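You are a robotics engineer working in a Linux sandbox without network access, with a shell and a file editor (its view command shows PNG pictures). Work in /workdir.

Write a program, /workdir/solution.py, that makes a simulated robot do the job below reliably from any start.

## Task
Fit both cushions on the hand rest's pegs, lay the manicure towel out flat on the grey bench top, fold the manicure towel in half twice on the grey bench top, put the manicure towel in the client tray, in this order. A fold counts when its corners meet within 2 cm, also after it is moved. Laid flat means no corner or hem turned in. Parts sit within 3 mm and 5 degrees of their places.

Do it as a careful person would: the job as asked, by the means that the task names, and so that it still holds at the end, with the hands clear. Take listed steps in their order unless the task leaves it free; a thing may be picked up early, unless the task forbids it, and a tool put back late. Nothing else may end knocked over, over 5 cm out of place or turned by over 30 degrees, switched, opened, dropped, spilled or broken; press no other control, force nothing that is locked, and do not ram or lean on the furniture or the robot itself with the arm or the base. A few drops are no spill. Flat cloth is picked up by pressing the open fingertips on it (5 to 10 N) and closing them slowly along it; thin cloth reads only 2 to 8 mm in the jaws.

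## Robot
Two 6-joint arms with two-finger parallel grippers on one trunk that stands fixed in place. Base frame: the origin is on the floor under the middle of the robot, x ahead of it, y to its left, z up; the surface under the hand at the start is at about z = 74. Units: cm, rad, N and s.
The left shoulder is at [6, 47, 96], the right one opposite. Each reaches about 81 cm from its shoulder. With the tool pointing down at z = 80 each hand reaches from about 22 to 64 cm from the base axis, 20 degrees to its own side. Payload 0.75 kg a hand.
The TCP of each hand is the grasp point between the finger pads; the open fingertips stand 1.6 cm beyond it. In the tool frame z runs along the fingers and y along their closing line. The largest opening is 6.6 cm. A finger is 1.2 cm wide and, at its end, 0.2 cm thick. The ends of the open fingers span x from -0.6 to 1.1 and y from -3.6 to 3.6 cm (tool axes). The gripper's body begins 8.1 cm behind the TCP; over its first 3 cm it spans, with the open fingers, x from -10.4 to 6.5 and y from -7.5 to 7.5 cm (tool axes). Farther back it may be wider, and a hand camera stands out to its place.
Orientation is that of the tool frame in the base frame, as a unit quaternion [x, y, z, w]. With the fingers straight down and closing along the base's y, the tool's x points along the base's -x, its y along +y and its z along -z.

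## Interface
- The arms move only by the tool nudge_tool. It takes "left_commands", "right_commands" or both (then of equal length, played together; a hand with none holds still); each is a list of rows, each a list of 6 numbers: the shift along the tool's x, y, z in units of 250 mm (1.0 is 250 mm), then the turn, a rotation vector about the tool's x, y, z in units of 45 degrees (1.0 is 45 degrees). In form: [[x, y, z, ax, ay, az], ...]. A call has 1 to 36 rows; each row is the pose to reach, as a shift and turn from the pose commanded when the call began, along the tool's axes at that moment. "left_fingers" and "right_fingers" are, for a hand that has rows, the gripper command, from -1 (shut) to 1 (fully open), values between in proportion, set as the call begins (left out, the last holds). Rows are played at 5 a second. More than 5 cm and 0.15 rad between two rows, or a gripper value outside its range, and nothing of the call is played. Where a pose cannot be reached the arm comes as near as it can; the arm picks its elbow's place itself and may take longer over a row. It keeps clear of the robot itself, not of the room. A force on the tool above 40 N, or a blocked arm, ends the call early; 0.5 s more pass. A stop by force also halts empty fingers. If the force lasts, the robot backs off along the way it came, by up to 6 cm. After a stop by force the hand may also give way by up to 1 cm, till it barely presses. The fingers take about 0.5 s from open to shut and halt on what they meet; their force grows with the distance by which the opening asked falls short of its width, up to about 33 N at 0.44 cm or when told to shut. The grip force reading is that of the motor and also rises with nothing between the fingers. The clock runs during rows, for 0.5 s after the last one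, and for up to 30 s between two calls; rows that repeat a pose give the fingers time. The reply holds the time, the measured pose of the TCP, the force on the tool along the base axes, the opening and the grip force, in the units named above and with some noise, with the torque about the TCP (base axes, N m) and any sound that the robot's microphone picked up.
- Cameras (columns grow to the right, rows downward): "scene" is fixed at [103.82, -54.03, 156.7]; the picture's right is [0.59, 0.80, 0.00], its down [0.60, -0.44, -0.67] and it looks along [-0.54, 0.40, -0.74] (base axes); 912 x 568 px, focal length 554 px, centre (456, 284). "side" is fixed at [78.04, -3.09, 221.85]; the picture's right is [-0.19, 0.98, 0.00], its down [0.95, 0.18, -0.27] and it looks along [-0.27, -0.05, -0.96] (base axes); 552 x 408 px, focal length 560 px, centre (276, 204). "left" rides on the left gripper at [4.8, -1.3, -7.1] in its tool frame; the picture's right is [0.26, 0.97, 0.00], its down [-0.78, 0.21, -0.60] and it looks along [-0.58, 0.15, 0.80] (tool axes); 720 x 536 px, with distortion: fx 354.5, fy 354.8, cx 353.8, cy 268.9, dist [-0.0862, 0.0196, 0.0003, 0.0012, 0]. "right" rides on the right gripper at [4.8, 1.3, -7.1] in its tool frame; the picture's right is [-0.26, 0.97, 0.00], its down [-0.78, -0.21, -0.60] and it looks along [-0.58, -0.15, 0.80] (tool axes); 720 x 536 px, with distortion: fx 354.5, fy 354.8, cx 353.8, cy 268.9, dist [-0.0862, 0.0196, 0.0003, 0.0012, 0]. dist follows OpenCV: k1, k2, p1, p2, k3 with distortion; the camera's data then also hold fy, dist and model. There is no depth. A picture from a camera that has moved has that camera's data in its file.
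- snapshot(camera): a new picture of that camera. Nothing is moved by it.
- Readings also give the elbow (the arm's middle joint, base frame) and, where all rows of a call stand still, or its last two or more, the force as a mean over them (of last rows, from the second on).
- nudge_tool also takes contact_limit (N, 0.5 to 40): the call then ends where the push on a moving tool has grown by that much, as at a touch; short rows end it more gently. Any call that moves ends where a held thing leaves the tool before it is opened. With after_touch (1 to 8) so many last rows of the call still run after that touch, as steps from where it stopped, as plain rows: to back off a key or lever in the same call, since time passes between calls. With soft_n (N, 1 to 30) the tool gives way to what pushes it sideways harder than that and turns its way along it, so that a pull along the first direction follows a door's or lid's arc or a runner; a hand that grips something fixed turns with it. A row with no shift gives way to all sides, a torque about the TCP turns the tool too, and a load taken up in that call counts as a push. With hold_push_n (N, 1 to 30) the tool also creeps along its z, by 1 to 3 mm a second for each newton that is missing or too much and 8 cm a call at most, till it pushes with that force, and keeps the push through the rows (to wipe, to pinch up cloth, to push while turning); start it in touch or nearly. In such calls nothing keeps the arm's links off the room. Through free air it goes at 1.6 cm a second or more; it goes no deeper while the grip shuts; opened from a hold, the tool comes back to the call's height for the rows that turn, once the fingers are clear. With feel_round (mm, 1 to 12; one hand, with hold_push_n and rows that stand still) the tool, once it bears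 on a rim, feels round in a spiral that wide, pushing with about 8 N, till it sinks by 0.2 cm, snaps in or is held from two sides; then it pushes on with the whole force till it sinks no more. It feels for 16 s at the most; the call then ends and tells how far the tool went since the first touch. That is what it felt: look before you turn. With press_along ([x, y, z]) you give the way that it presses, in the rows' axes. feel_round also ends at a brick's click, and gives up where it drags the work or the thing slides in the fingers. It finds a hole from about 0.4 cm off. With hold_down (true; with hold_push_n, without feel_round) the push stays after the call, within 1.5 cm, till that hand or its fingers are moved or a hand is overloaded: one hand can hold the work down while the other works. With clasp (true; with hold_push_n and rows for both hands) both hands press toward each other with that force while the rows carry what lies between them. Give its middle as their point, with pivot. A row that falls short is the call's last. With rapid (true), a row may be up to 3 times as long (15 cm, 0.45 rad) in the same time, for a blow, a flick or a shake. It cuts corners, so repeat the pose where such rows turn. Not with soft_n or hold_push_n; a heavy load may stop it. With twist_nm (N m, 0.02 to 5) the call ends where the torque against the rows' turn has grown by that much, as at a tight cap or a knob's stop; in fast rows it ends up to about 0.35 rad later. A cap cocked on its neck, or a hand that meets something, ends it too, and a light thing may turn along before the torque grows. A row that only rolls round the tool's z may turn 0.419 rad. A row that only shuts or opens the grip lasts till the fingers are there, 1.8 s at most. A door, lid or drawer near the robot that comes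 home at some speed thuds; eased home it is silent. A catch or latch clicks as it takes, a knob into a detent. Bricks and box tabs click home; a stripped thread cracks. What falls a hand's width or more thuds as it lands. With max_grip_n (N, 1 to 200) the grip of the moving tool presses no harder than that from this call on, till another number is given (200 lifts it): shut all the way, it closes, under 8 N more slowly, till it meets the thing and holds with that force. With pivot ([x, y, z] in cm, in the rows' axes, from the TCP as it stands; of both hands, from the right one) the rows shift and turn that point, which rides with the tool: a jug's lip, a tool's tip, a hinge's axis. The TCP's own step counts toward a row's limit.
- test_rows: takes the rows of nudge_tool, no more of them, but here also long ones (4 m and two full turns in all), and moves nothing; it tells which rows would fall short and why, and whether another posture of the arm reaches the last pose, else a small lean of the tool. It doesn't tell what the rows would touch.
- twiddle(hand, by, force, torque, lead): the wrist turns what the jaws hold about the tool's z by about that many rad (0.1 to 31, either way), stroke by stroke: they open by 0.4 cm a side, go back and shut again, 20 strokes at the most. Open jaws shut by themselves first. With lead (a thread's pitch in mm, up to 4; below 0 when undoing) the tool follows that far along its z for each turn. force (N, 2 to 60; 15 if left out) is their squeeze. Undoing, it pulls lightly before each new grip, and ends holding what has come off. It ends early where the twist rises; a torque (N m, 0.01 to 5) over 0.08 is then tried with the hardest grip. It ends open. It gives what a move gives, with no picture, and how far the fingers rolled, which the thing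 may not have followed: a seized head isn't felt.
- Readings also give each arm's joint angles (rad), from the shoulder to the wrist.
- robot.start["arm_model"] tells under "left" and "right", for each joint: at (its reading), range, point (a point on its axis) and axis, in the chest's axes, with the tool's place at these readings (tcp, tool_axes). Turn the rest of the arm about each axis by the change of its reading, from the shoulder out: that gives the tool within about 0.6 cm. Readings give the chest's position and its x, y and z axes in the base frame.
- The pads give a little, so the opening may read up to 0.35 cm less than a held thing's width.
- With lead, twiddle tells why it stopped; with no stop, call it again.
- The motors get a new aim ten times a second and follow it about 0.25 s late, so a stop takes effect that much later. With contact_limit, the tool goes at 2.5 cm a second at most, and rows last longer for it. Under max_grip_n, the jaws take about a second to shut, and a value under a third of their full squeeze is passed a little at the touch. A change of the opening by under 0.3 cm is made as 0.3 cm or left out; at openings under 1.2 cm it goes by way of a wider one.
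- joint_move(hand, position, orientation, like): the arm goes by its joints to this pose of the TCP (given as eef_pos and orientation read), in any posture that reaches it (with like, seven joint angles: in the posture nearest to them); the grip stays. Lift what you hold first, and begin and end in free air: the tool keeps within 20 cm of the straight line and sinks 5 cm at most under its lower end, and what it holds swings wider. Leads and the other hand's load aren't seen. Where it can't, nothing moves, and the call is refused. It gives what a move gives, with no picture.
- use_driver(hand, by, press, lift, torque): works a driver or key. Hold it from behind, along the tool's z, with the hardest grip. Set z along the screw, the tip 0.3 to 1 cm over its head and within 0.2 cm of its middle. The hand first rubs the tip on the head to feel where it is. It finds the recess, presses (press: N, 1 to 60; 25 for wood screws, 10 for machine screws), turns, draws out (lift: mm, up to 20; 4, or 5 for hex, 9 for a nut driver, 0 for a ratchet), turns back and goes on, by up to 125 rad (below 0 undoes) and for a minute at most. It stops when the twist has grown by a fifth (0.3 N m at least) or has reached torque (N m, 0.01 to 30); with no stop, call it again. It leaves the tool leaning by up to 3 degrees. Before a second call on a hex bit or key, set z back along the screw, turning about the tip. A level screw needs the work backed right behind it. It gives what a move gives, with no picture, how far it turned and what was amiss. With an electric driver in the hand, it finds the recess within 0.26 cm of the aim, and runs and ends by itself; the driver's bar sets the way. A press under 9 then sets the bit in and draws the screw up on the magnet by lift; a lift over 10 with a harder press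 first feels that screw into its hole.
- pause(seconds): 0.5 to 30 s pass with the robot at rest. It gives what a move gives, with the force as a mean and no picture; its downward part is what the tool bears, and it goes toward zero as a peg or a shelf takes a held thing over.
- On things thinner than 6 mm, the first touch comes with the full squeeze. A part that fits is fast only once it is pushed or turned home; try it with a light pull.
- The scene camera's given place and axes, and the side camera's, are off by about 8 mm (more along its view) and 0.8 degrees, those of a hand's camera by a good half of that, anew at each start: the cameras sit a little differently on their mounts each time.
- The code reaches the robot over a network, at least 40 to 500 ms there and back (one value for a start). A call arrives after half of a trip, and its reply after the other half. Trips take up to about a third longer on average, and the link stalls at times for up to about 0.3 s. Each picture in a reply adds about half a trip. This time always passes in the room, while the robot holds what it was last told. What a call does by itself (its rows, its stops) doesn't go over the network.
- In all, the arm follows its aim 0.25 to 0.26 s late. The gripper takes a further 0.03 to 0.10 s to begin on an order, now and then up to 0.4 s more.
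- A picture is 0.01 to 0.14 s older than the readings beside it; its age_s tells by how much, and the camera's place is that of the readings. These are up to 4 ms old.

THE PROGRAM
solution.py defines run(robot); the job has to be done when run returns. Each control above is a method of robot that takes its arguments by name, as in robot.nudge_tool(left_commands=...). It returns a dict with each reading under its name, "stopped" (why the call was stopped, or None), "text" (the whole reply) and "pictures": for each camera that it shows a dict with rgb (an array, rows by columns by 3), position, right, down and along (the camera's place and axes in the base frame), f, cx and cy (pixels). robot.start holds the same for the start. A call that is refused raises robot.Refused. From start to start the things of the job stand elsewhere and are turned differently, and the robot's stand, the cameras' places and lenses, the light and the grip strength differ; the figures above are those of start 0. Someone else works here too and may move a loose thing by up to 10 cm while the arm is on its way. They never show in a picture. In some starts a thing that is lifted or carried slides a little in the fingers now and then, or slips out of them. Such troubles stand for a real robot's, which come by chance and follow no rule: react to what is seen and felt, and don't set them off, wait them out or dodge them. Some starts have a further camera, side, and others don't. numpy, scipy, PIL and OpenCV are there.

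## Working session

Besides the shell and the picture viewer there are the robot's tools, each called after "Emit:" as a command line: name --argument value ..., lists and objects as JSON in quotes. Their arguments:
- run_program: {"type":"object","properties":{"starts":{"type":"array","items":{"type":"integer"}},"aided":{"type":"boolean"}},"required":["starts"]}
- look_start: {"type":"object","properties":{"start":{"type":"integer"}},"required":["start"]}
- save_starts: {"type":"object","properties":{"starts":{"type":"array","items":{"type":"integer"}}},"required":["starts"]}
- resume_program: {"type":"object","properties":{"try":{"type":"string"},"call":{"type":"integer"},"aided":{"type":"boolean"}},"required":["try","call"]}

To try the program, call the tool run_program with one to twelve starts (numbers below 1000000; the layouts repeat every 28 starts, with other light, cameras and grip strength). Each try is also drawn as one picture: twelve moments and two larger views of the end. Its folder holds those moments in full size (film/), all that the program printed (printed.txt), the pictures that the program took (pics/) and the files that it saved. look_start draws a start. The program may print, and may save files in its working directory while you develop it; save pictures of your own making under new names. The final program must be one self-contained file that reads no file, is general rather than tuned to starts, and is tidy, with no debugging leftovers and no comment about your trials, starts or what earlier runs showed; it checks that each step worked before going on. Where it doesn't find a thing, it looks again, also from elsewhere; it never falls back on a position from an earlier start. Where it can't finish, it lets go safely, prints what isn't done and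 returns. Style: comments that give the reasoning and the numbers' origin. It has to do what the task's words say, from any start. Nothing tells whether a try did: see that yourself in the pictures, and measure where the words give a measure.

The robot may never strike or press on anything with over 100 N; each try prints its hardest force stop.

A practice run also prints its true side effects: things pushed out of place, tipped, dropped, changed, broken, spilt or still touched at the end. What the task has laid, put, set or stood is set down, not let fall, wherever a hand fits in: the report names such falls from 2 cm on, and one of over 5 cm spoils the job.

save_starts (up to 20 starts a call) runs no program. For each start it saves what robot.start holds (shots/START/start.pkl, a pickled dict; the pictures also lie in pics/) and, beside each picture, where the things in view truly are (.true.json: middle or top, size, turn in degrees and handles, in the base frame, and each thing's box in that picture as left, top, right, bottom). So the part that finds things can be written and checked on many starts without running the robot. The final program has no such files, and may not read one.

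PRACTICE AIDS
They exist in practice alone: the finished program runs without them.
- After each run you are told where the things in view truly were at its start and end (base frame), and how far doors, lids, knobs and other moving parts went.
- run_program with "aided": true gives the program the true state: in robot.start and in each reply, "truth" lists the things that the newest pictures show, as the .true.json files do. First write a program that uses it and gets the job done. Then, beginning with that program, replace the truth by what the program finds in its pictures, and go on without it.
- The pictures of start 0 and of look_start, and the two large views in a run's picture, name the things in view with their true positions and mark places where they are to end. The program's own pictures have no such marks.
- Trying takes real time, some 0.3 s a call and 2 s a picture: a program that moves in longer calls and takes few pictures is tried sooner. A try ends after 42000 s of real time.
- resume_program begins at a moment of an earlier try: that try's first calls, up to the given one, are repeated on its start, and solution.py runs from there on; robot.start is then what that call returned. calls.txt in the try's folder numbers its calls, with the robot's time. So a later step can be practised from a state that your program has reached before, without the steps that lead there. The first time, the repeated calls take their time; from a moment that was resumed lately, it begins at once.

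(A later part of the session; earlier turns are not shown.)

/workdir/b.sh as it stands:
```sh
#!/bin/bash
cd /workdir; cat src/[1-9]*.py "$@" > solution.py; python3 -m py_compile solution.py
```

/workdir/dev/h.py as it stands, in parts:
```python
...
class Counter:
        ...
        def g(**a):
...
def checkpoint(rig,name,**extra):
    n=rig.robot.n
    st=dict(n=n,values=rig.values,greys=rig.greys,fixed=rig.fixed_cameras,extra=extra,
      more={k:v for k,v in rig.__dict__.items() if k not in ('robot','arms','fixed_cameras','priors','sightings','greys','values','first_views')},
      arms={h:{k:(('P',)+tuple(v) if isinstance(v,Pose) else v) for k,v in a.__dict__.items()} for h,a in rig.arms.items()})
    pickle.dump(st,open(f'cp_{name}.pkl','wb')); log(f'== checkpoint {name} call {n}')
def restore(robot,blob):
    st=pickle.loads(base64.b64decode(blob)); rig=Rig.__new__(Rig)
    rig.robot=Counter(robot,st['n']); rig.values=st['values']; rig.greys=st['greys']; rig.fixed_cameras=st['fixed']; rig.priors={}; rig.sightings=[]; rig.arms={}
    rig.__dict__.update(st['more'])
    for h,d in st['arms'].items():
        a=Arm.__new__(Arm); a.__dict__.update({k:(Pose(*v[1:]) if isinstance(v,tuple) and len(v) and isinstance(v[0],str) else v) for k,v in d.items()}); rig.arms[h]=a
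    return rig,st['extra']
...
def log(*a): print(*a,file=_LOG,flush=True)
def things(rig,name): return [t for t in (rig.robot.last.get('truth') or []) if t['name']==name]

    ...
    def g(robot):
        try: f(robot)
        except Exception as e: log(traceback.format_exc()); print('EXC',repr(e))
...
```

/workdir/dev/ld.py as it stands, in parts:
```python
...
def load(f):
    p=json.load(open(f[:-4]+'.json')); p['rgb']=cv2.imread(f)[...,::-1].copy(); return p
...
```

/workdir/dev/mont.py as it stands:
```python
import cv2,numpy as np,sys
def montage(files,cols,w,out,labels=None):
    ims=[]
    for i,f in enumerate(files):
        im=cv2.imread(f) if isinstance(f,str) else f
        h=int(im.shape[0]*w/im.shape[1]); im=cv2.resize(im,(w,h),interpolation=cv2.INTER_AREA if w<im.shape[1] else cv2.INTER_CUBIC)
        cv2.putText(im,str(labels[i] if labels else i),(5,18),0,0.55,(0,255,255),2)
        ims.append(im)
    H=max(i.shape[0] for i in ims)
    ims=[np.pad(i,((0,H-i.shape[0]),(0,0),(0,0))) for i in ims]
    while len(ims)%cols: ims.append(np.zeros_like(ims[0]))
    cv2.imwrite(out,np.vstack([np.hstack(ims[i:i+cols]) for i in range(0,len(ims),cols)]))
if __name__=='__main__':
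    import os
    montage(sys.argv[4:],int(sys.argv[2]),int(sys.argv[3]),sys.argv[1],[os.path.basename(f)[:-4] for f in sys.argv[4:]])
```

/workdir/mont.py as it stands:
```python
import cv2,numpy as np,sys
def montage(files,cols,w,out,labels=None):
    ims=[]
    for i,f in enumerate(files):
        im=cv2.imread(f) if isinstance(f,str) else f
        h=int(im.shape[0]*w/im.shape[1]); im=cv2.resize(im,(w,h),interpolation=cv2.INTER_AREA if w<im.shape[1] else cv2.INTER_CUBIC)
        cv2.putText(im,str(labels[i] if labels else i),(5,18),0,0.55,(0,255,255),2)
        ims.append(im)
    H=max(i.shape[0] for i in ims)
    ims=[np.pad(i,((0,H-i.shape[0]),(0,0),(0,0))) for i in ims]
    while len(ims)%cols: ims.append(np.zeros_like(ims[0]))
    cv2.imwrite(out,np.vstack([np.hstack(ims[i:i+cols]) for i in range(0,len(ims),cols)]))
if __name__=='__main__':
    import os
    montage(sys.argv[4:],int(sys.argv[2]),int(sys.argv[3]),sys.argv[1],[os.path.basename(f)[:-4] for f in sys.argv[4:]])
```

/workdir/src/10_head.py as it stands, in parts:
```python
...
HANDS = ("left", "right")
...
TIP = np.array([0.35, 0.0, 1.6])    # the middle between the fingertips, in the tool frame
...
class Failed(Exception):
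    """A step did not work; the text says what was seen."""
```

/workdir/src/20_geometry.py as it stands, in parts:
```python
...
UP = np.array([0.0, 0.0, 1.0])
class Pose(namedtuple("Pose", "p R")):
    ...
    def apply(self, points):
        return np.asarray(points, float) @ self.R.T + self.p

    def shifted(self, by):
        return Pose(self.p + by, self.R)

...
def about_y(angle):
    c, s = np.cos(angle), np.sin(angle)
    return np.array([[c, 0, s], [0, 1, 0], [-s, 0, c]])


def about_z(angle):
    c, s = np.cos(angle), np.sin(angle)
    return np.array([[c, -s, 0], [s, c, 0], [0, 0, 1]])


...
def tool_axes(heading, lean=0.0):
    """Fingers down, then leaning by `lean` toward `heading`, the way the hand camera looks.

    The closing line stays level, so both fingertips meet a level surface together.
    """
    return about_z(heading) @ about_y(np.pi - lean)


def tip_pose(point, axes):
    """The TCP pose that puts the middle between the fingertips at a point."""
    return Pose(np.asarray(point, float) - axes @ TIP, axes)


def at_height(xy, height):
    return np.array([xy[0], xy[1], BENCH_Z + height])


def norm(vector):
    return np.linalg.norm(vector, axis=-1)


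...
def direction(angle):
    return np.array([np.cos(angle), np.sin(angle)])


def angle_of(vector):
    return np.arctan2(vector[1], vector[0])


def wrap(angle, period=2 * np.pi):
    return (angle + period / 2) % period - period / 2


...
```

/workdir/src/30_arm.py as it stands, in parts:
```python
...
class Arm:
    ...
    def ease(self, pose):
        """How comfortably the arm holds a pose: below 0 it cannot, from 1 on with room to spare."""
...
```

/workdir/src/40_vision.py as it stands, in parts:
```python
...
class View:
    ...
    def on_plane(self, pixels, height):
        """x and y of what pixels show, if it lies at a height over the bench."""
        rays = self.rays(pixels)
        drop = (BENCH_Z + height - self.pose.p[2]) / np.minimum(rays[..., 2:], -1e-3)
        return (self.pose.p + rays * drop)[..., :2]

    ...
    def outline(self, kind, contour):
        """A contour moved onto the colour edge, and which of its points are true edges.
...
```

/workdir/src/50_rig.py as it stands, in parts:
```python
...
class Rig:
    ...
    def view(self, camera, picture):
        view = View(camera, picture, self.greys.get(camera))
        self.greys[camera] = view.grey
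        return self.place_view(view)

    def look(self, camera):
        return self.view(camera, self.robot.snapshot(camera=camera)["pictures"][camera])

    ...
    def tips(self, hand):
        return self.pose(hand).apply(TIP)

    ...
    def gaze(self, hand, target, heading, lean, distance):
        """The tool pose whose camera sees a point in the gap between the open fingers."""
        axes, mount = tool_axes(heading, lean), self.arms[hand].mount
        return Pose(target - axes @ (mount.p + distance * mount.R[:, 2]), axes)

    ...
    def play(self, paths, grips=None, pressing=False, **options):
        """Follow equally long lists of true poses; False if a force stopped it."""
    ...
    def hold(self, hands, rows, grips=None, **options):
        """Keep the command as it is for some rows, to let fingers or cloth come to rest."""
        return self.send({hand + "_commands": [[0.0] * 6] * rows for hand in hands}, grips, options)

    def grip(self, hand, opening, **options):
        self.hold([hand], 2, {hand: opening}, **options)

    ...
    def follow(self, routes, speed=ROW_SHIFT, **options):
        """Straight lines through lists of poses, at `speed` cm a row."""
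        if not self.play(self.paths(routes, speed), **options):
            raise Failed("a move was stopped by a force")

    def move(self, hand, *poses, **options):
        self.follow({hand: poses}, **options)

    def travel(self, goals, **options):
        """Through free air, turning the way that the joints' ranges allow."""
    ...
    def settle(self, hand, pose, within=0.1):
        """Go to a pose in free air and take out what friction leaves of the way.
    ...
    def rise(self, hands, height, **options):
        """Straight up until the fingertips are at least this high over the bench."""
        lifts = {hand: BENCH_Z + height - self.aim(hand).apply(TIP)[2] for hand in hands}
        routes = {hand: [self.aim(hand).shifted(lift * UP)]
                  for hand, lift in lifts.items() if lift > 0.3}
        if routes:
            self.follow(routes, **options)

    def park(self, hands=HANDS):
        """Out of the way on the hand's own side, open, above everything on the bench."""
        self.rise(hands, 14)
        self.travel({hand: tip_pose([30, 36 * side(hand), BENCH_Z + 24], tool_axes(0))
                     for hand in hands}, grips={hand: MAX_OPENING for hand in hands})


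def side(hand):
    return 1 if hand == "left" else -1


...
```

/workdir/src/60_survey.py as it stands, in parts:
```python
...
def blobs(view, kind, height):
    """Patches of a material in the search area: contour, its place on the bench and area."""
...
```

View /workdir/v/a.png

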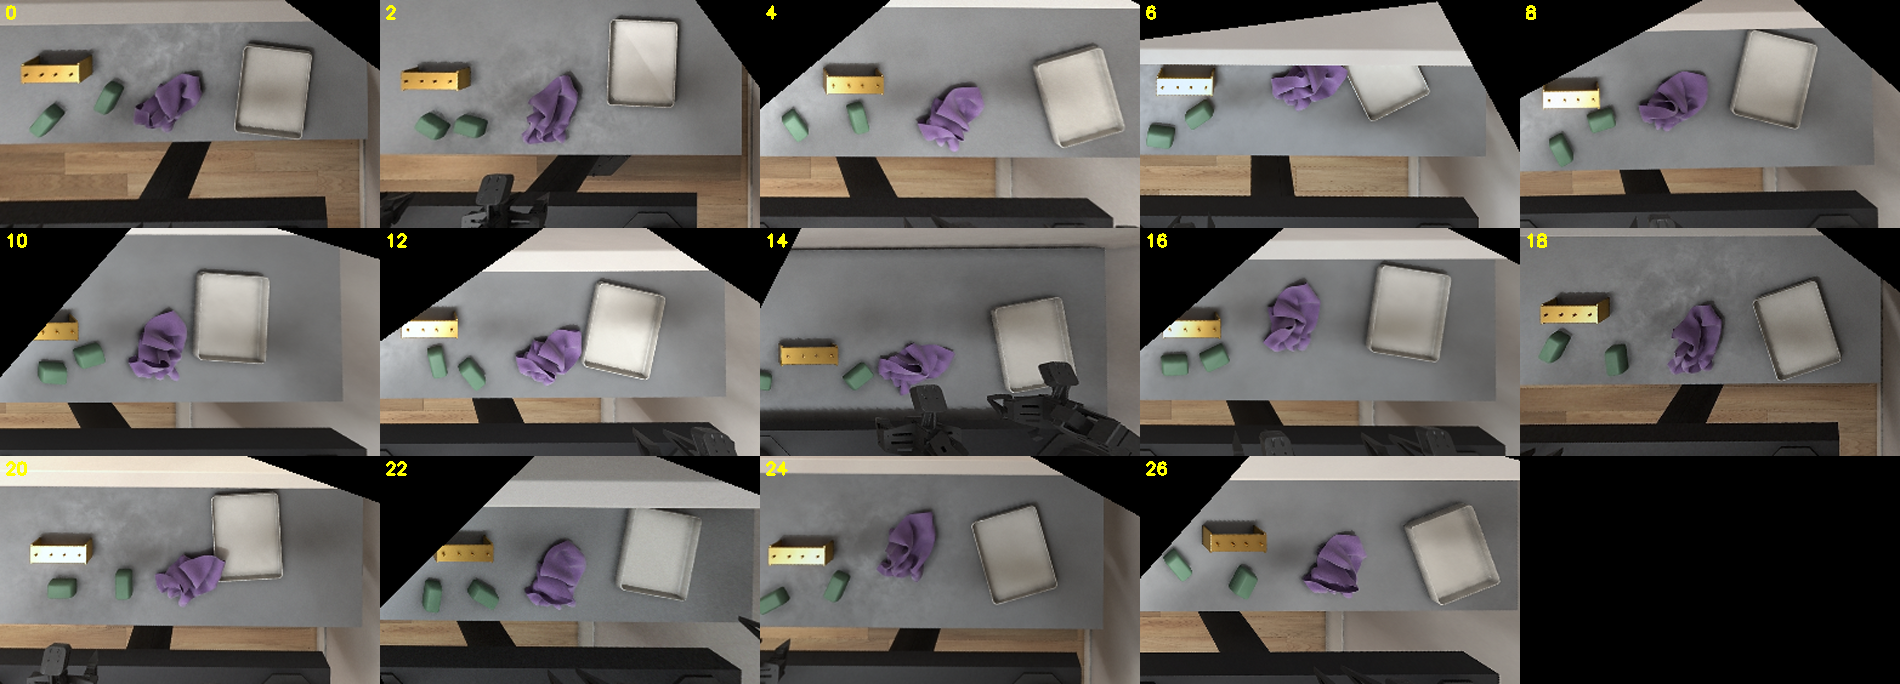

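```bash
cd /workdir && cat > src/80_towel.py <<'E'
# ---------------------------------------------------------------- handling cloth

PRESS = 6.0         # N on the open fingertips; the task gives 5 to 10
CLOTH_IN_JAWS = 0.08    # shut on nothing the jaws read about 0, on one layer 0.16


def bearing(rig, hand, point):
    """The heading from a hand's shoulder to a point."""
    return angle_of(np.asarray(point)[:2] - rig.arms[hand].shoulder[:2])


def reach_pose(rig, hand, point, heading=None, lean=0.0):
    """Fingertips at a point, as near to the wanted turn as the arm holds with ease.

    Where the arm needs more reach, the tool leans away from its shoulder.
    """
    arm, outward = rig.arms[hand], bearing(rig, hand, point)
    wanted = tool_axes(outward if heading is None else heading, lean)
    poses = [tip_pose(point, about_z(outward) @ about_y(-tilt) @ about_z(-outward) @ wanted)
             for tilt in np.radians(np.arange(0, 90, 3))]
    return next((pose for pose in poses if arm.ease(pose) > 0.6), max(poses, key=arm.ease))


def pinch(rig, hand, pose, opening):
    """Press the open fingertips on the cloth where a pose puts them, and shut them slowly."""
    rig.settle(hand, pose.shifted(1.5 * UP), 0.25)
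    rig.move(hand, pose.shifted(0.1 * UP), speed=0.6)
    press = {"hold_push_n": PRESS, "press_along": (pose.R.T @ -UP).tolist()}
    rig.hold([hand], 6, **press)
    log("  pressed", rig.tips(hand) - pose.apply(TIP), rig.arms[hand].force)  # DEBUG
    rig.hold([hand], 8, {hand: 0}, max_grip_n=33, **press)
    log("  shut", rig.tips(hand) - pose.apply(TIP), rig.arms[hand].force, rig.arms[hand].opening)  # DEBUG
    # The push leaves the command under the bench, so this lift mostly takes that back.
    rig.move(hand, rig.pose(hand).shifted(3 * UP), speed=1.0)
    log("  up", rig.tips(hand) - pose.apply(TIP), rig.arms[hand].opening)  # DEBUG


def towel_edge(view, height=0.2):
    """True edge points of the towel in a view, as places on the bench."""
    outlines = [view.outline("towel", contour) for contour, _, area in blobs(view, "towel", height)
                if area > 2]
    return view.on_plane(np.concatenate([np.zeros((0, 2))] + [p[true] for p, true in outlines]), height)


def find_tip(points, near, outward, within):
    """The outline's farthest point in a direction near a place, and the way that it points."""
    points = points[norm(points - near) < within]
    if len(points) < 20:
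        raise Failed("the towel's tip is not where it should be")
    tip = points[np.argmax(points @ direction(outward))]
    flanks = points[np.abs(norm(points - tip) - 3.5) < 1.0] - tip
    if len(flanks) < 2:
        return tip, outward
    turns = wrap(np.arctan2(-flanks[:, 1], -flanks[:, 0]) - outward)
    return tip, outward + (turns.min() + turns.max()) / 2


E
cat >> dev/h.py <<'E'
def tw(rig,tag='',cam='scene'):
    v=rig.look(cam); t=things(rig,'manicure towel')
    if t: log(tag,'n',rig.robot.n,'corners',t[0]['own_corners'],'open',t[0]['lies_open'],'top',t[0]['top_z'],'jaws',[rig.arms[h].opening for h in HANDS],'tips',rig.tips('left'),rig.tips('right'))
    return np.array(t[0]['own_corners']) if t else None
E
cat > r.sh <<'E'
#!/bin/bash
# r.sh RUN CHECKPOINT devfile : build a resume program
cd /workdir; echo "BLOB='$(base64 -w0 runs/$1/cp_$2.pkl)'" > dev/_blob.py; ./b.sh dev/h.py dev/_blob.py "${@:3}"
python3 -c "
import pickle; print('call',pickle.load(open('runs/$1/cp_$2.pkl','rb'))['n'])"
E
chmod +x r.sh
cat > dev/t2.py <<'E'
def grab_tip(rig,hand,near,outward):
    rig.rise([hand],10)
    h=bearing(rig,hand,near)
    rig.travel({hand:rig.gaze(hand,at_height(near,0),h,0.1,26)},grips={hand:6.6})
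    tip,out=find_tip(towel_edge(rig.look(hand)),near,outward,15)
    log('tip',tip,np.degrees(out))
    hd=h+wrap(out-h,np.pi)
    pose=reach_pose(rig,hand,at_height(tip-2.2*direction(out),0),hd,0.15)
    rig.travel({hand:pose.shifted(5*UP)},grips={hand:4.5}); rig.look(hand)
    pinch(rig,hand,pose,4.5); rig.look(hand)
    return tip
def trail(rig,hand,a,b):
    rig.rise([hand],14)
    rig.travel({hand:reach_pose(rig,hand,at_height(a,48))}); rig.hold([hand],5); tw(rig,'hang')
    rig.move(hand,*[reach_pose(rig,hand,at_height(a+(b-a)*s,48-46*s)) for s in np.linspace(0,1,8)[1:]],speed=2.5)
    return tw(rig,'trailed')
@guarded
def run(robot):
    rig,_=restore(robot,BLOB); x0=29
    c=tw(rig,'start'); mid=np.array(things(rig,'manicure towel')[0]['centre'][:2])
    pose=reach_pose(rig,'left',at_height(mid,0.5))
    rig.travel({'left':pose.shifted(10*UP)})
    rig.move('left',pose,speed=1.0); log('in heap',rig.tips('left'),rig.arms['left'].force)
    rig.grip('left',0,max_grip_n=33); log('jaws',rig.arms['left'].opening)
    a,b=np.array([x0+11,-12.]),np.array([x0+11,36.])
    for k in range(3):
        trail(rig,'left',a,b)
        pts=towel_edge(rig.look('scene')); tip=pts[np.argmin(pts[:,1])]; d=norm(tip-rig.tips('left')[:2]); log('d',d,tip)
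        if d>39: break
        rig.grip('left',4); rig.rise(['left'],10)
        grab_tip(rig,'left',tip,-np.pi/2)
    grab_tip(rig,'right',tip,-np.pi/2); tw(rig,'both')
    checkpoint(rig,'diag')
    d=norm((rig.tips('left')-rig.tips('right'))[:2]); log('span',d); yc=-3
    def both(x,h,d): return {hd:reach_pose(rig,hd,at_height((x,yc+side(hd)*d/2),h),lean=0.2) for hd in HANDS}
    rig.rise(HANDS,26,speed=2); rig.travel(both(x0+26,26,d),speed=2); rig.hold(HANDS,5); tw(rig,'M hang')
    st=[both(x0+26-22*s,22-20*s,d) for s in np.linspace(0,1,5)]
    rig.follow({h:[p[h] for p in st] for h in HANDS},speed=2); tw(rig,'M laid'); rig.look('side')
    checkpoint(rig,'M')
E
./r.sh 013_start5 cush dev/t2.py
```

```text
call 114
```

Emit:
resume_program --try "013_start5" --call 114 --aided true

```text
start 5: the program ran to its end; ended at 269 s after 70 calls; force stops 0; side effects: tw towel is still touched; picture: runs/014_start5/film.png
truly, at the start (base frame, cm): cushion middle [39.5, 39.2, 75.8], turned 127.0 degrees; cushion middle [43.4, 11.7, 75.8], turned -27.0 degrees; manicure towel middle [51.1, -9.8, 76.1], its own corners [[51.1, 1.2, 74.1], [40.4, -8.0, 74.5], [57.4, -20.4, 74.1], [57.5, -4.6, 75.6]], 27% lying open; grey bench top top [58.0, -10.0, 74.0], turned -90.0 degrees; tray top [44.2, -34.8, 74.4], turned -88.0 degrees; hand rest middle [54.0, 24.5, 77.1], turned -90.0 degrees; client tray middle [44.2, -34.8, 75.1], turned -88.0 degrees
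truly, at the end (base frame, cm): cushion middle [54.2, 28.9, 80.8], turned -90.0 degrees; cushion middle [54.2, 20.0, 80.8], turned -90.0 degrees; manicure towel middle [38.5, -3.1, 74.7], its own corners [[33.9, 16.7, 77.1], [32.2, -17.5, 74.4], [32.2, -24.3, 77.1], [51.1, 6.1, 74.1]], 50% lying open; grey bench top top [58.0, -10.0, 74.0], turned -90.0 degrees; tray top [44.2, -34.8, 74.4], turned -88.0 degrees; client tray middle [44.2, -34.8, 75.1], turned -88.0 degrees; hand rest middle [54.2, 24.5, 77.1], turned -90.0 degrees
```

```bash
cd /workdir && cat runs/014_start5/log.txt | cut -c1-250; cat > m.sh <<'E'
#!/bin/bash
# m.sh RUN cols width [first] [last] : montage of a run's pictures
cd /workdir; F=$(ls runs/$1/pics/*.png | grep -v '/000_' | sort -V | sed -n "${4:-1},${5:-40}p"); python3 mont.py v/a.png $2 $3 $F
E
chmod +x m.sh; ls runs/014_start5/pics | grep png | tr '\n' ' '
```

```text
start n 115 corners [[51.1, 1.2, 74.1], [40.4, -8.0, 74.5], [57.4, -20.4, 74.1], [57.5, -4.6, 75.6]] open 0.27 top 80.8 jaws [6.6, 6.6] tips [29.89 35.9  98.32] [ 30.2  -35.96  97.39]
in heap [ 51.33 -10.13  74.91] [-11.4  15.6   8.3]
jaws 0.4
hang n 122 corners [[40.5, -10.7, 105.7], [32.2, -6.3, 115.1], [38.7, -18.6, 109.4], [46.6, -16.8, 111.7]] open 0.14 top 126.6 jaws [0.4, 6.6] tips [ 39.55 -11.69 122.43] [ 30.34 -35.85  97.46]
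trailed n 124 corners [[31.8, 36.6, 74.6], [30.7, 34.1, 78.8], [35.2, 19.7, 74.1], [42.8, 24.3, 74.2]] open 0.21 top 84.4 jaws [0.37, 6.6] tips [40.18 35.05 76.29] [ 30.36 -35.83  97.45]
d 15.841696307276294 [36.36 19.68]
tip [36.19 18.78] -115.15103889183564
  pressed [0.05 0.02 0.37] [-2.8  2.2 10.8]
  shut [ 0.01 -0.03  0.35] [-3.1  1.5 10.7] 0.24
  up [-0.29  0.26  2.76] 0.24
hang n 142 corners [[36.8, -7.5, 76.1], [44.9, -14.1, 98.0], [38.5, -11.9, 123.5], [37.7, -19.4, 85.9]] open 0.13 top 123.5 jaws [0.22, 6.6] tips [ 39.92 -12.26 121.59] [ 30.39 -35.82  97.41]
trailed n 144 corners [[35.9, -3.3, 75.0], [32.9, 13.2, 78.4], [41.1, 34.3, 77.1], [38.9, 2.2, 74.7]] open 0.38 top 78.4 jaws [0.22, 6.6] tips [39.95 35.1  75.86] [ 30.4  -35.82  97.39]
d 38.63137406665251 [36.25 -3.35]
tip [37.17 -4.24] -84.66705494441197
  pressed [ 0.11 -0.15  0.58] [-6.6 12.9  9.4]
  shut [ 0.19 -0.36  0.5 ] [ 4.9 -5.5 12.1] 0.18
  up [-0.17  0.07  2.02] 0.18
hang n 162 corners [[38.7, -11.4, 123.8], [38.8, -7.3, 85.2], [38.5, -10.0, 75.5], [48.7, -13.9, 99.6]] open 0.11 top 123.8 jaws [0.15, 6.6] tips [ 39.64 -11.53 122.51] [ 30.39 -35.81  97.35]
trailed n 164 corners [[40.9, 34.5, 76.4], [36.6, -0.2, 74.5], [40.3, -8.4, 74.1], [43.0, 26.2, 74.1]] open 0.42 top 77.7 jaws [0.15, 6.6] tips [40.15 34.97 75.84] [ 30.39 -35.81  97.34]
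d 42.62883021195136 [41.47 -7.64]
tip [40.61 -8.48] -104.60790464912306
  pressed [0.06 0.24 0.39] [-3.  -4.3 11.4]
  shut [0.14 0.34 0.37] [-2.8 -3.1 10.4] 0.26
  up [-0.38 -0.1   1.89] 0.24
both n 177 corners [[40.6, 34.7, 76.4], [37.5, -0.7, 75.0], [40.0, -8.1, 76.8], [42.7, 26.0, 74.1]] open 0.38 top 77.6 jaws [0.13, 0.24] tips [39.88 35.09 75.6 ] [40.78 -6.45 75.89]
== checkpoint diag call 177
span 41.54865773160685
M hang n 181 corners [[55.5, 17.0, 100.6], [53.5, -18.7, 97.6], [52.8, -24.1, 101.2], [53.9, 3.9, 77.4]] open 0.2 top 101.3 jaws [0.13, 0.22] tips [55.12 17.71 99.69] [ 54.76 -23.83 100.23]
M laid n 183 corners [[33.9, 16.7, 77.1], [32.2, -17.5, 74.4], [32.2, -24.3, 77.1], [51.1, 6.1, 74.1]] open 0.5 top 77.2 jaws [0.15, 0.22] tips [33.58 17.6  76.36] [ 33.87 -23.52  76.2 ]
== checkpoint M call 184
138_scene.png 146_scene.png 148_scene.png 149_scene.png 153_left.png 155_left.png 163_left.png 168_scene.png 170_scene.png 171_scene.png 175_left.png 177_left.png 185_left.png 190_scene.png 192_scene.png 193_scene.png 195_right.png 197_right.png 205_right.png 206_scene.png 210_scene.png 212_scene.png 213_side.png 
```

```bash
cd /workdir && ./m.sh 014_start5 5 390 2 23
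```

```text
(no output)
```

View /workdir/v/a.png

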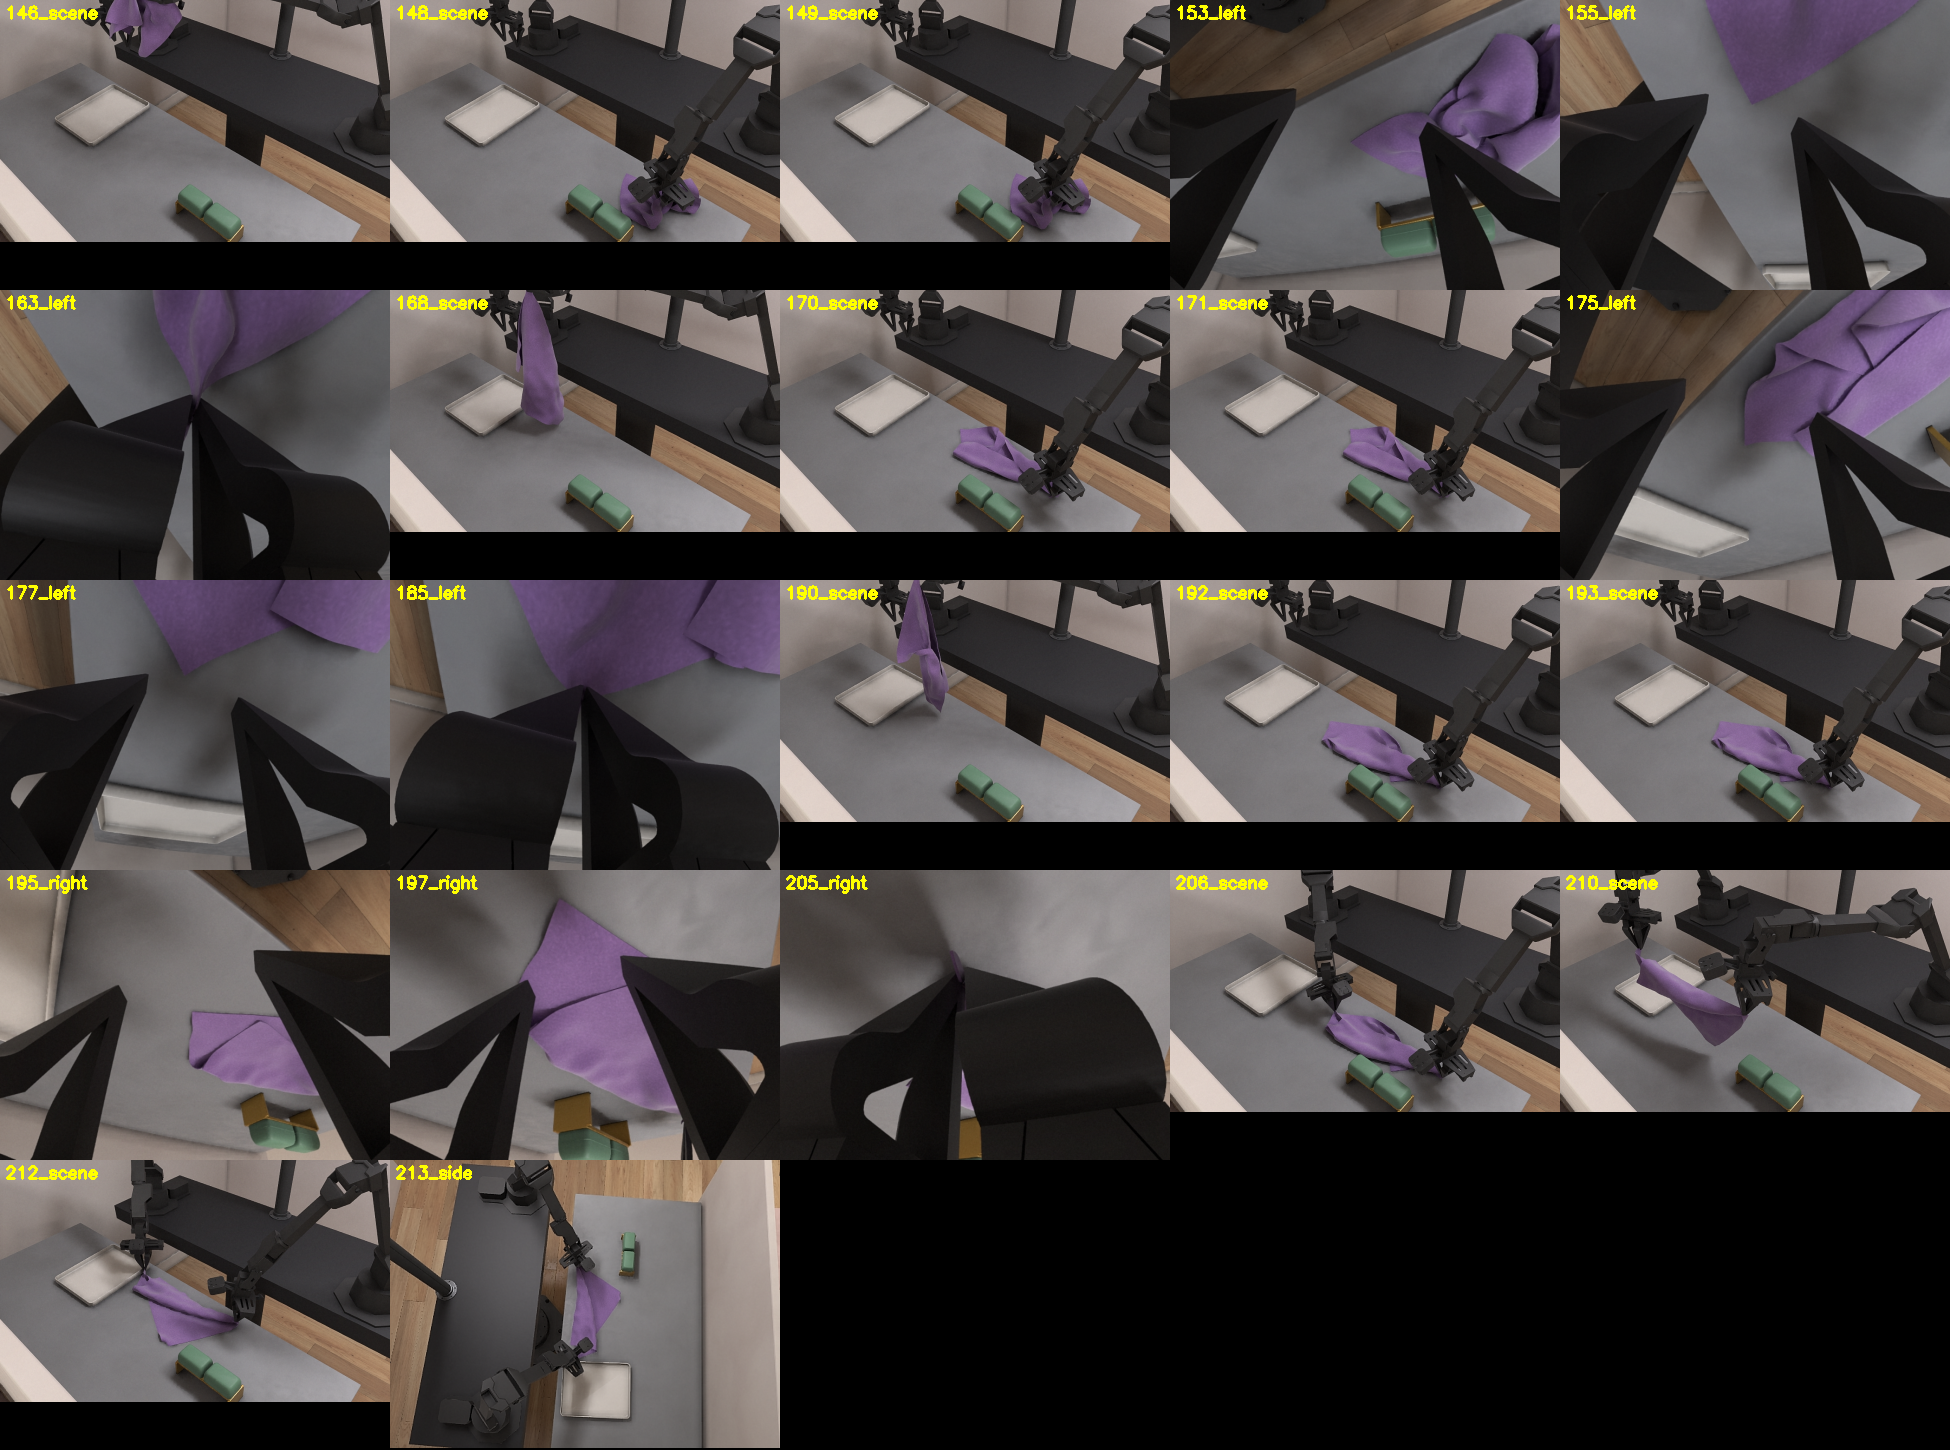

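```bash
cd /workdir && tail -3 runs/014_start5/calls.txt | cut -c1-150; wc -l runs/014_start5/calls.txt; python3 - <<'E'
p='dev/h.py'; s=open(p).read()
s=s.replace("    return np.array(t[0]['own_corners']) if t else None","    checkpoint(rig,str(rig.robot.n))\n    return np.array(t[0]['own_corners']) if t else None")
s=s.replace("log(f'== checkpoint {name} call {n}')","name.isdigit() or log(f'== checkpoint {name} call {n}')")
open(p,'w').write(s)
E
cat > dev/x.py <<'E'
def grab_tip(rig,hand,near,outward,depth=1.4,op=3.5,hd=None):
    rig.rise([hand],10)
    h=bearing(rig,hand,near)
    rig.travel({hand:rig.gaze(hand,at_height(near,0),h,0.1,24)},grips={hand:6.6})
    tip,out=find_tip(towel_edge(rig.look(hand)),near,outward,8)
    log('tip',tip,np.degrees(out))
    if hd is None: hd=h+wrap(out-h,np.pi)
    pose=reach_pose(rig,hand,at_height(tip-depth*direction(out),0),hd,0.1)
    rig.travel({hand:pose.shifted(4*UP)},grips={hand:op})
    pinch(rig,hand,pose,op); rig.look(hand)
    return tip
def run_two(rig,goals,speed=2):
    rig.follow({h:[g[h] for g in goals] for h in HANDS},speed=speed)
E
cat > dev/t3.py <<'E'
@guarded
def run(robot):
    rig,_=restore(robot,BLOB); x0=29; yc=-3
    # lay the right corner back on the bench and take it anew, shallower
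    rig.move('right',rig.pose('right').shifted(-1.5*UP)); rig.grip('right',4); rig.rise(['right'],10); c=tw(rig,'let go')
    grab_tip(rig,'right',c[2,:2],-np.pi/2); tw(rig,'both')
    d=norm((rig.tips('left')-rig.tips('right'))[:2]); log('span',d)
    def both(x,h,d,hd=None,lean=.2): return {k:reach_pose(rig,k,at_height((x,yc+side(k)*d/2),h),hd,lean) for k in HANDS}
    rig.rise(HANDS,26,speed=2); rig.travel(both(x0+26,26,d),speed=2); rig.hold(HANDS,5); tw(rig,'M hang')
    run_two(rig,[both(x0+26-22*s,22-20.5*s,d) for s in np.linspace(0,1,5)]); tw(rig,'M laid'); rig.look('side')
    rig.grip('left',4); rig.rise(['left'],10); c=tw(rig,'left free')
    grab_tip(rig,'left',c[3,:2],0); tw(rig,'adjacent')
    d=norm((rig.tips('left')-rig.tips('right'))[:2]); log('span',d); d=33.5
    rig.rise(HANDS,20,speed=2); rig.travel(both(x0+30,30,d-3,0),speed=2); run_two(rig,[both(x0+30,30,d,0)]); rig.hold(HANDS,5); tw(rig,'sheet')
    run_two(rig,[both(x0+30-26*s,25-24*s,d,0,.4) for s in np.linspace(0,1,5)]); tw(rig,'laid')
    rig.hold(HANDS,3,{h:4 for h in HANDS}); tw(rig,'open'); rig.rise(HANDS,10,speed=1.5); rig.park(); tw(rig,'free'); rig.look('side')
E
./r.sh 014_start5 diag dev/x.py dev/t3.py
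```

```text
182 268.4 s nudge_tool
183 268.4 s snapshot
184 268.5 s snapshot
184 runs/014_start5/calls.txt
call 177
```

Emit:
resume_program --try "014_start5" --call 177 --aided true

```text
start 5: the program ran to its end; ended at 327 s after 50 calls; force stops 0; side effects: none; picture: runs/015_start5/film.png
truly, at the start (base frame, cm): cushion middle [39.5, 39.2, 75.8], turned 127.0 degrees; cushion middle [43.4, 11.7, 75.8], turned -27.0 degrees; manicure towel middle [51.1, -9.8, 76.1], its own corners [[51.1, 1.2, 74.1], [40.4, -8.0, 74.5], [57.4, -20.4, 74.1], [57.5, -4.6, 75.6]], 27% lying open; grey bench top top [58.0, -10.0, 74.0], turned -90.0 degrees; tray top [44.2, -34.8, 74.4], turned -88.0 degrees; hand rest middle [54.0, 24.5, 77.1], turned -90.0 degrees; client tray middle [44.2, -34.8, 75.1], turned -88.0 degrees
truly, at the end (base frame, cm): cushion middle [54.2, 28.9, 80.8], turned -90.0 degrees; cushion middle [54.2, 20.0, 80.8], turned -90.0 degrees; manicure towel middle [49.8, -16.9, 75.5], its own corners [[38.9, -8.1, 75.9], [56.5, -22.3, 74.3], [32.3, -18.5, 74.1], [64.9, -13.4, 74.1]], 29% lying open; grey bench top top [58.0, -10.0, 74.0], turned -90.0 degrees; tray top [44.2, -34.9, 74.4], turned -88.0 degrees; client tray middle [44.2, -34.9, 75.1], turned -88.0 degrees; hand rest middle [54.2, 24.5, 77.1], turned -90.0 degrees
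```

```bash
cd /workdir && cat runs/015_start5/log.txt | cut -c1-250; ./m.sh 015_start5 5 390
```

```text
let go n 181 corners [[40.6, 34.7, 76.4], [37.0, -0.3, 74.5], [39.4, -8.0, 75.0], [42.7, 26.1, 74.1]] open 0.4 top 77.6 jaws [0.13, 4.05] tips [39.87 35.08 75.58] [40.77 -6.41 82.98]
tip [40.38 -7.81] -107.64519855260042
  pressed [0.4  0.37 0.35] [-0.6 -2.2 13. ]
  shut [0.34 0.51 0.36] [-7.2 -8.7 10.3] 0.26
  up [-0.06  0.07  1.86] 0.24
both n 192 corners [[40.6, 34.7, 76.3], [37.8, -0.8, 74.8], [39.7, -8.2, 75.6], [42.5, 25.9, 74.1]] open 0.37 top 77.8 jaws [0.15, 0.24] tips [39.91 35.12 75.53] [40.74 -6.41 75.86]
span 41.53184313266967
M hang n 196 corners [[55.5, 16.9, 100.6], [54.0, -18.8, 97.4], [53.0, -24.2, 99.4], [53.8, 4.0, 77.3]] open 0.2 top 100.8 jaws [0.15, 0.24] tips [55.12 17.65 99.71] [ 55.11 -23.77  99.88]
M laid n 198 corners [[34.1, 16.7, 76.4], [31.8, -17.7, 74.5], [31.4, -24.8, 76.2], [51.5, 5.7, 74.1]] open 0.49 top 77.2 jaws [0.15, 0.24] tips [33.67 17.7  75.69] [ 33.44 -23.63  75.84]
left free n 202 corners [[32.3, 20.1, 76.8], [31.8, -17.7, 74.5], [31.4, -24.8, 76.2], [51.5, 5.7, 74.1]] open 0.49 top 77.0 jaws [4.05, 0.24] tips [33.37 17.85 83.71] [ 33.43 -23.64  75.77]
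tip [53.76  4.  ] -7.439279418963553
  pressed [ 0.31 -0.28  1.04] [-8.4  7.3 10.4]
  shut [ 0.4  -0.28  0.62] [-10.7   9.9   9.4] 0.0
  up [-0.08  0.18  1.95] 0.0
adjacent n 213 corners [[34.0, 20.3, 76.8], [31.7, -17.7, 74.5], [31.3, -24.8, 76.2], [51.8, 4.3, 74.1]] open 0.5 top 76.8 jaws [0.0, 0.24] tips [52.3   4.36 75.95] [ 33.35 -23.59  75.7 ]
span 33.770746117095776
sheet n 218 corners [[41.8, -9.0, 75.7], [58.2, -21.7, 81.3], [56.3, -19.2, 103.8], [66.7, -12.9, 74.1]] open 0.21 top 105.1 jaws [0.0, 0.24] tips [ 58.93  13.78 104.66] [ 59.09 -19.78 103.97]
laid n 220 corners [[38.9, -8.1, 75.8], [56.5, -22.4, 74.3], [31.2, -19.1, 75.0], [64.9, -13.4, 74.1]] open 0.28 top 80.0 jaws [0.0, 0.24] tips [33.83 13.79 75.09] [ 33.71 -19.59  75.27]
open n 222 corners [[38.9, -8.1, 75.9], [56.5, -22.3, 74.3], [32.3, -18.5, 74.1], [64.9, -13.4, 74.1]] open 0.29 top 79.9 jaws [4.0, 4.05] tips [33.87 13.88 75.11] [ 33.77 -19.61  75.23]
free n 226 corners [[38.9, -8.1, 75.9], [56.5, -22.3, 74.3], [32.3, -18.5, 74.1], [64.9, -13.4, 74.1]] open 0.29 top 79.9 jaws [6.6, 6.6] tips [30.08 35.71 98.45] [ 29.9  -35.95  98.06]
```

View /workdir/v/a.png

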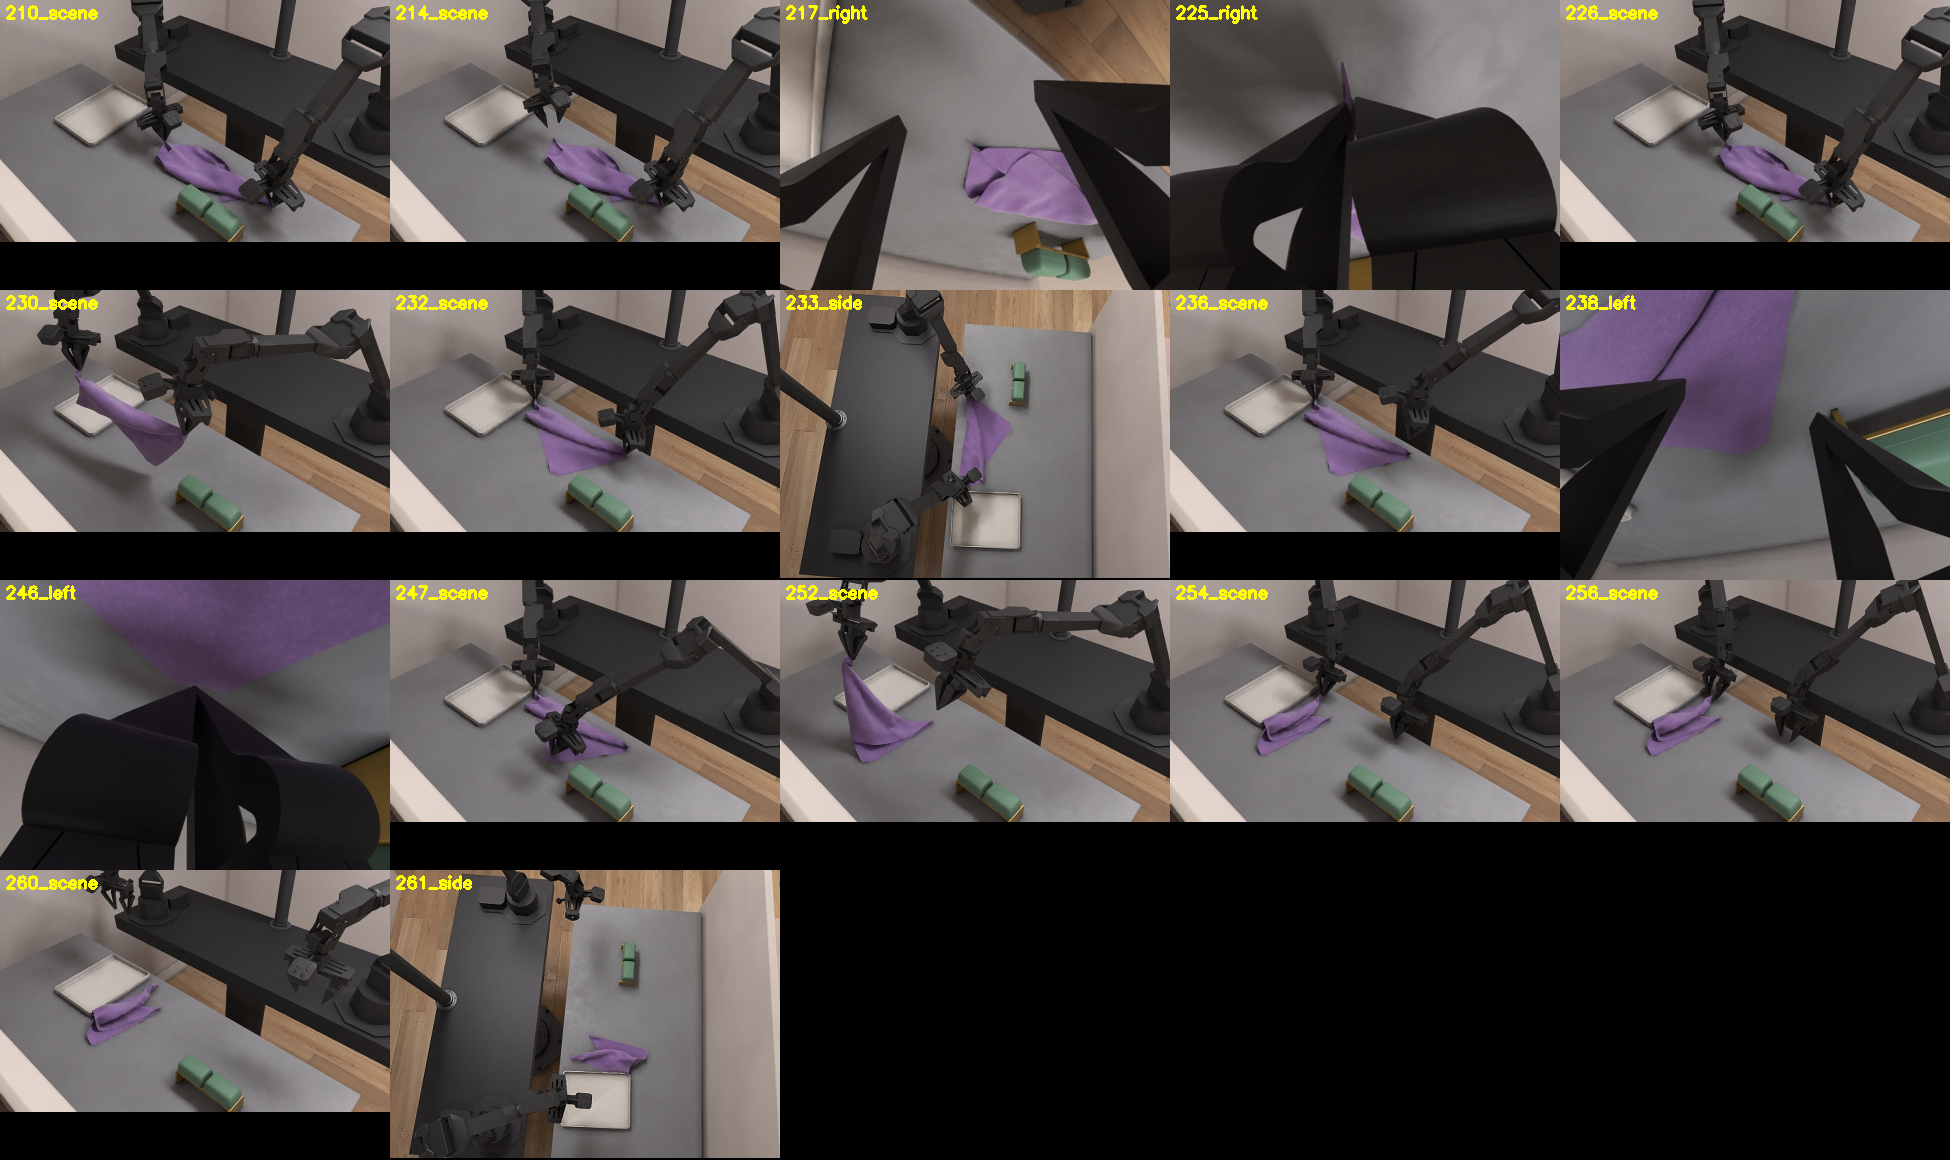

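```bash
cd /workdir && cat >> dev/x.py <<'E'
def shake(rig,hands,by,n=3):
    P={h:rig.pose(h) for h in hands}
    rig.play({h:[P[h].shifted(np.array(by)*k) for k in [1,1,-1,-1]*n+[0,0,0]] for h in hands},rapid=True)
def both(rig,x,yc,h,d,hd=None,lean=.2): return {k:reach_pose(rig,k,at_height((x,yc+side(k)*d/2),h),hd,lean) for k in HANDS}
E
cat > dev/t3.py <<'E'
@guarded
def run(robot):
    rig,_=restore(robot,BLOB); x0=29; yc=-3; d=41.5
    B=lambda x,h,d,hd=None,lean=.2: both(rig,x,yc,h,d,hd,lean)
    run_two(rig,[B(48,36,d)]); shake(rig,HANDS,[4,0,0]); tw(rig,'shaken')
    run_two(rig,[B(48,40,22)]); shake(rig,HANDS,[4,0,0]);  run_two(rig,[B(48,36,d)]); tw(rig,'slack and shaken')
    run_two(rig,[B(x0+34,25,d),B(x0+28,20,d),B(x0+4,1.5,d)]); tw(rig,'M laid'); rig.look('side')
    rig.grip('left',4); rig.rise(['left'],10); c=tw(rig,'left free')
    grab_tip(rig,'left',c[3,:2],0,2.0,4); tw(rig,'adjacent')
    d=norm((rig.tips('left')-rig.tips('right'))[:2]); log('span',d); d=35
    rig.rise(HANDS,20,speed=2); rig.travel(B(x0+30,34,d-3,0),speed=2); run_two(rig,[B(x0+30,34,d,0)]); rig.hold(HANDS,5); tw(rig,'sheet')
    run_two(rig,[B(x0+37,28,d,0,.4),B(x0+31,23,d,0,.4),B(x0+4,1,d,0,.4)]); tw(rig,'laid')
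    rig.hold(HANDS,3,{h:4 for h in HANDS}); tw(rig,'open'); rig.rise(HANDS,10,speed=1.5); rig.park(); tw(rig,'free'); rig.look('side')
E
./r.sh 015_start5 196 dev/x.py dev/t3.py
```

```text
call 196
```

Emit:
resume_program --try "015_start5" --call 196 --aided true

```text
start 5: the program ran to its end; ended at 346 s after 37 calls; force stops 0; side effects: none; picture: runs/016_start5/film.png
truly, at the start (base frame, cm): cushion middle [39.5, 39.2, 75.8], turned 127.0 degrees; cushion middle [43.4, 11.7, 75.8], turned -27.0 degrees; manicure towel middle [51.1, -9.8, 76.1], its own corners [[51.1, 1.2, 74.1], [40.4, -8.0, 74.5], [57.4, -20.4, 74.1], [57.5, -4.6, 75.6]], 27% lying open; grey bench top top [58.0, -10.0, 74.0], turned -90.0 degrees; tray top [44.2, -34.8, 74.4], turned -88.0 degrees; hand rest middle [54.0, 24.5, 77.1], turned -90.0 degrees; client tray middle [44.2, -34.8, 75.1], turned -88.0 degrees
truly, at the end (base frame, cm): cushion middle [54.2, 28.9, 80.8], turned -90.0 degrees; cushion middle [54.2, 20.0, 80.8], turned -90.0 degrees; manicure towel middle [51.9, -20.2, 75.6], its own corners [[45.8, -7.6, 75.9], [57.4, -22.8, 74.4], [32.3, -20.4, 74.1], [61.6, -20.6, 74.1]], 31% lying open; grey bench top top [58.0, -10.0, 74.0], turned -90.0 degrees; tray top [44.2, -34.9, 74.4], turned -88.0 degrees; client tray middle [44.2, -34.9, 75.1], turned -88.0 degrees; hand rest middle [54.2, 24.5, 77.1], turned -90.0 degrees
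```

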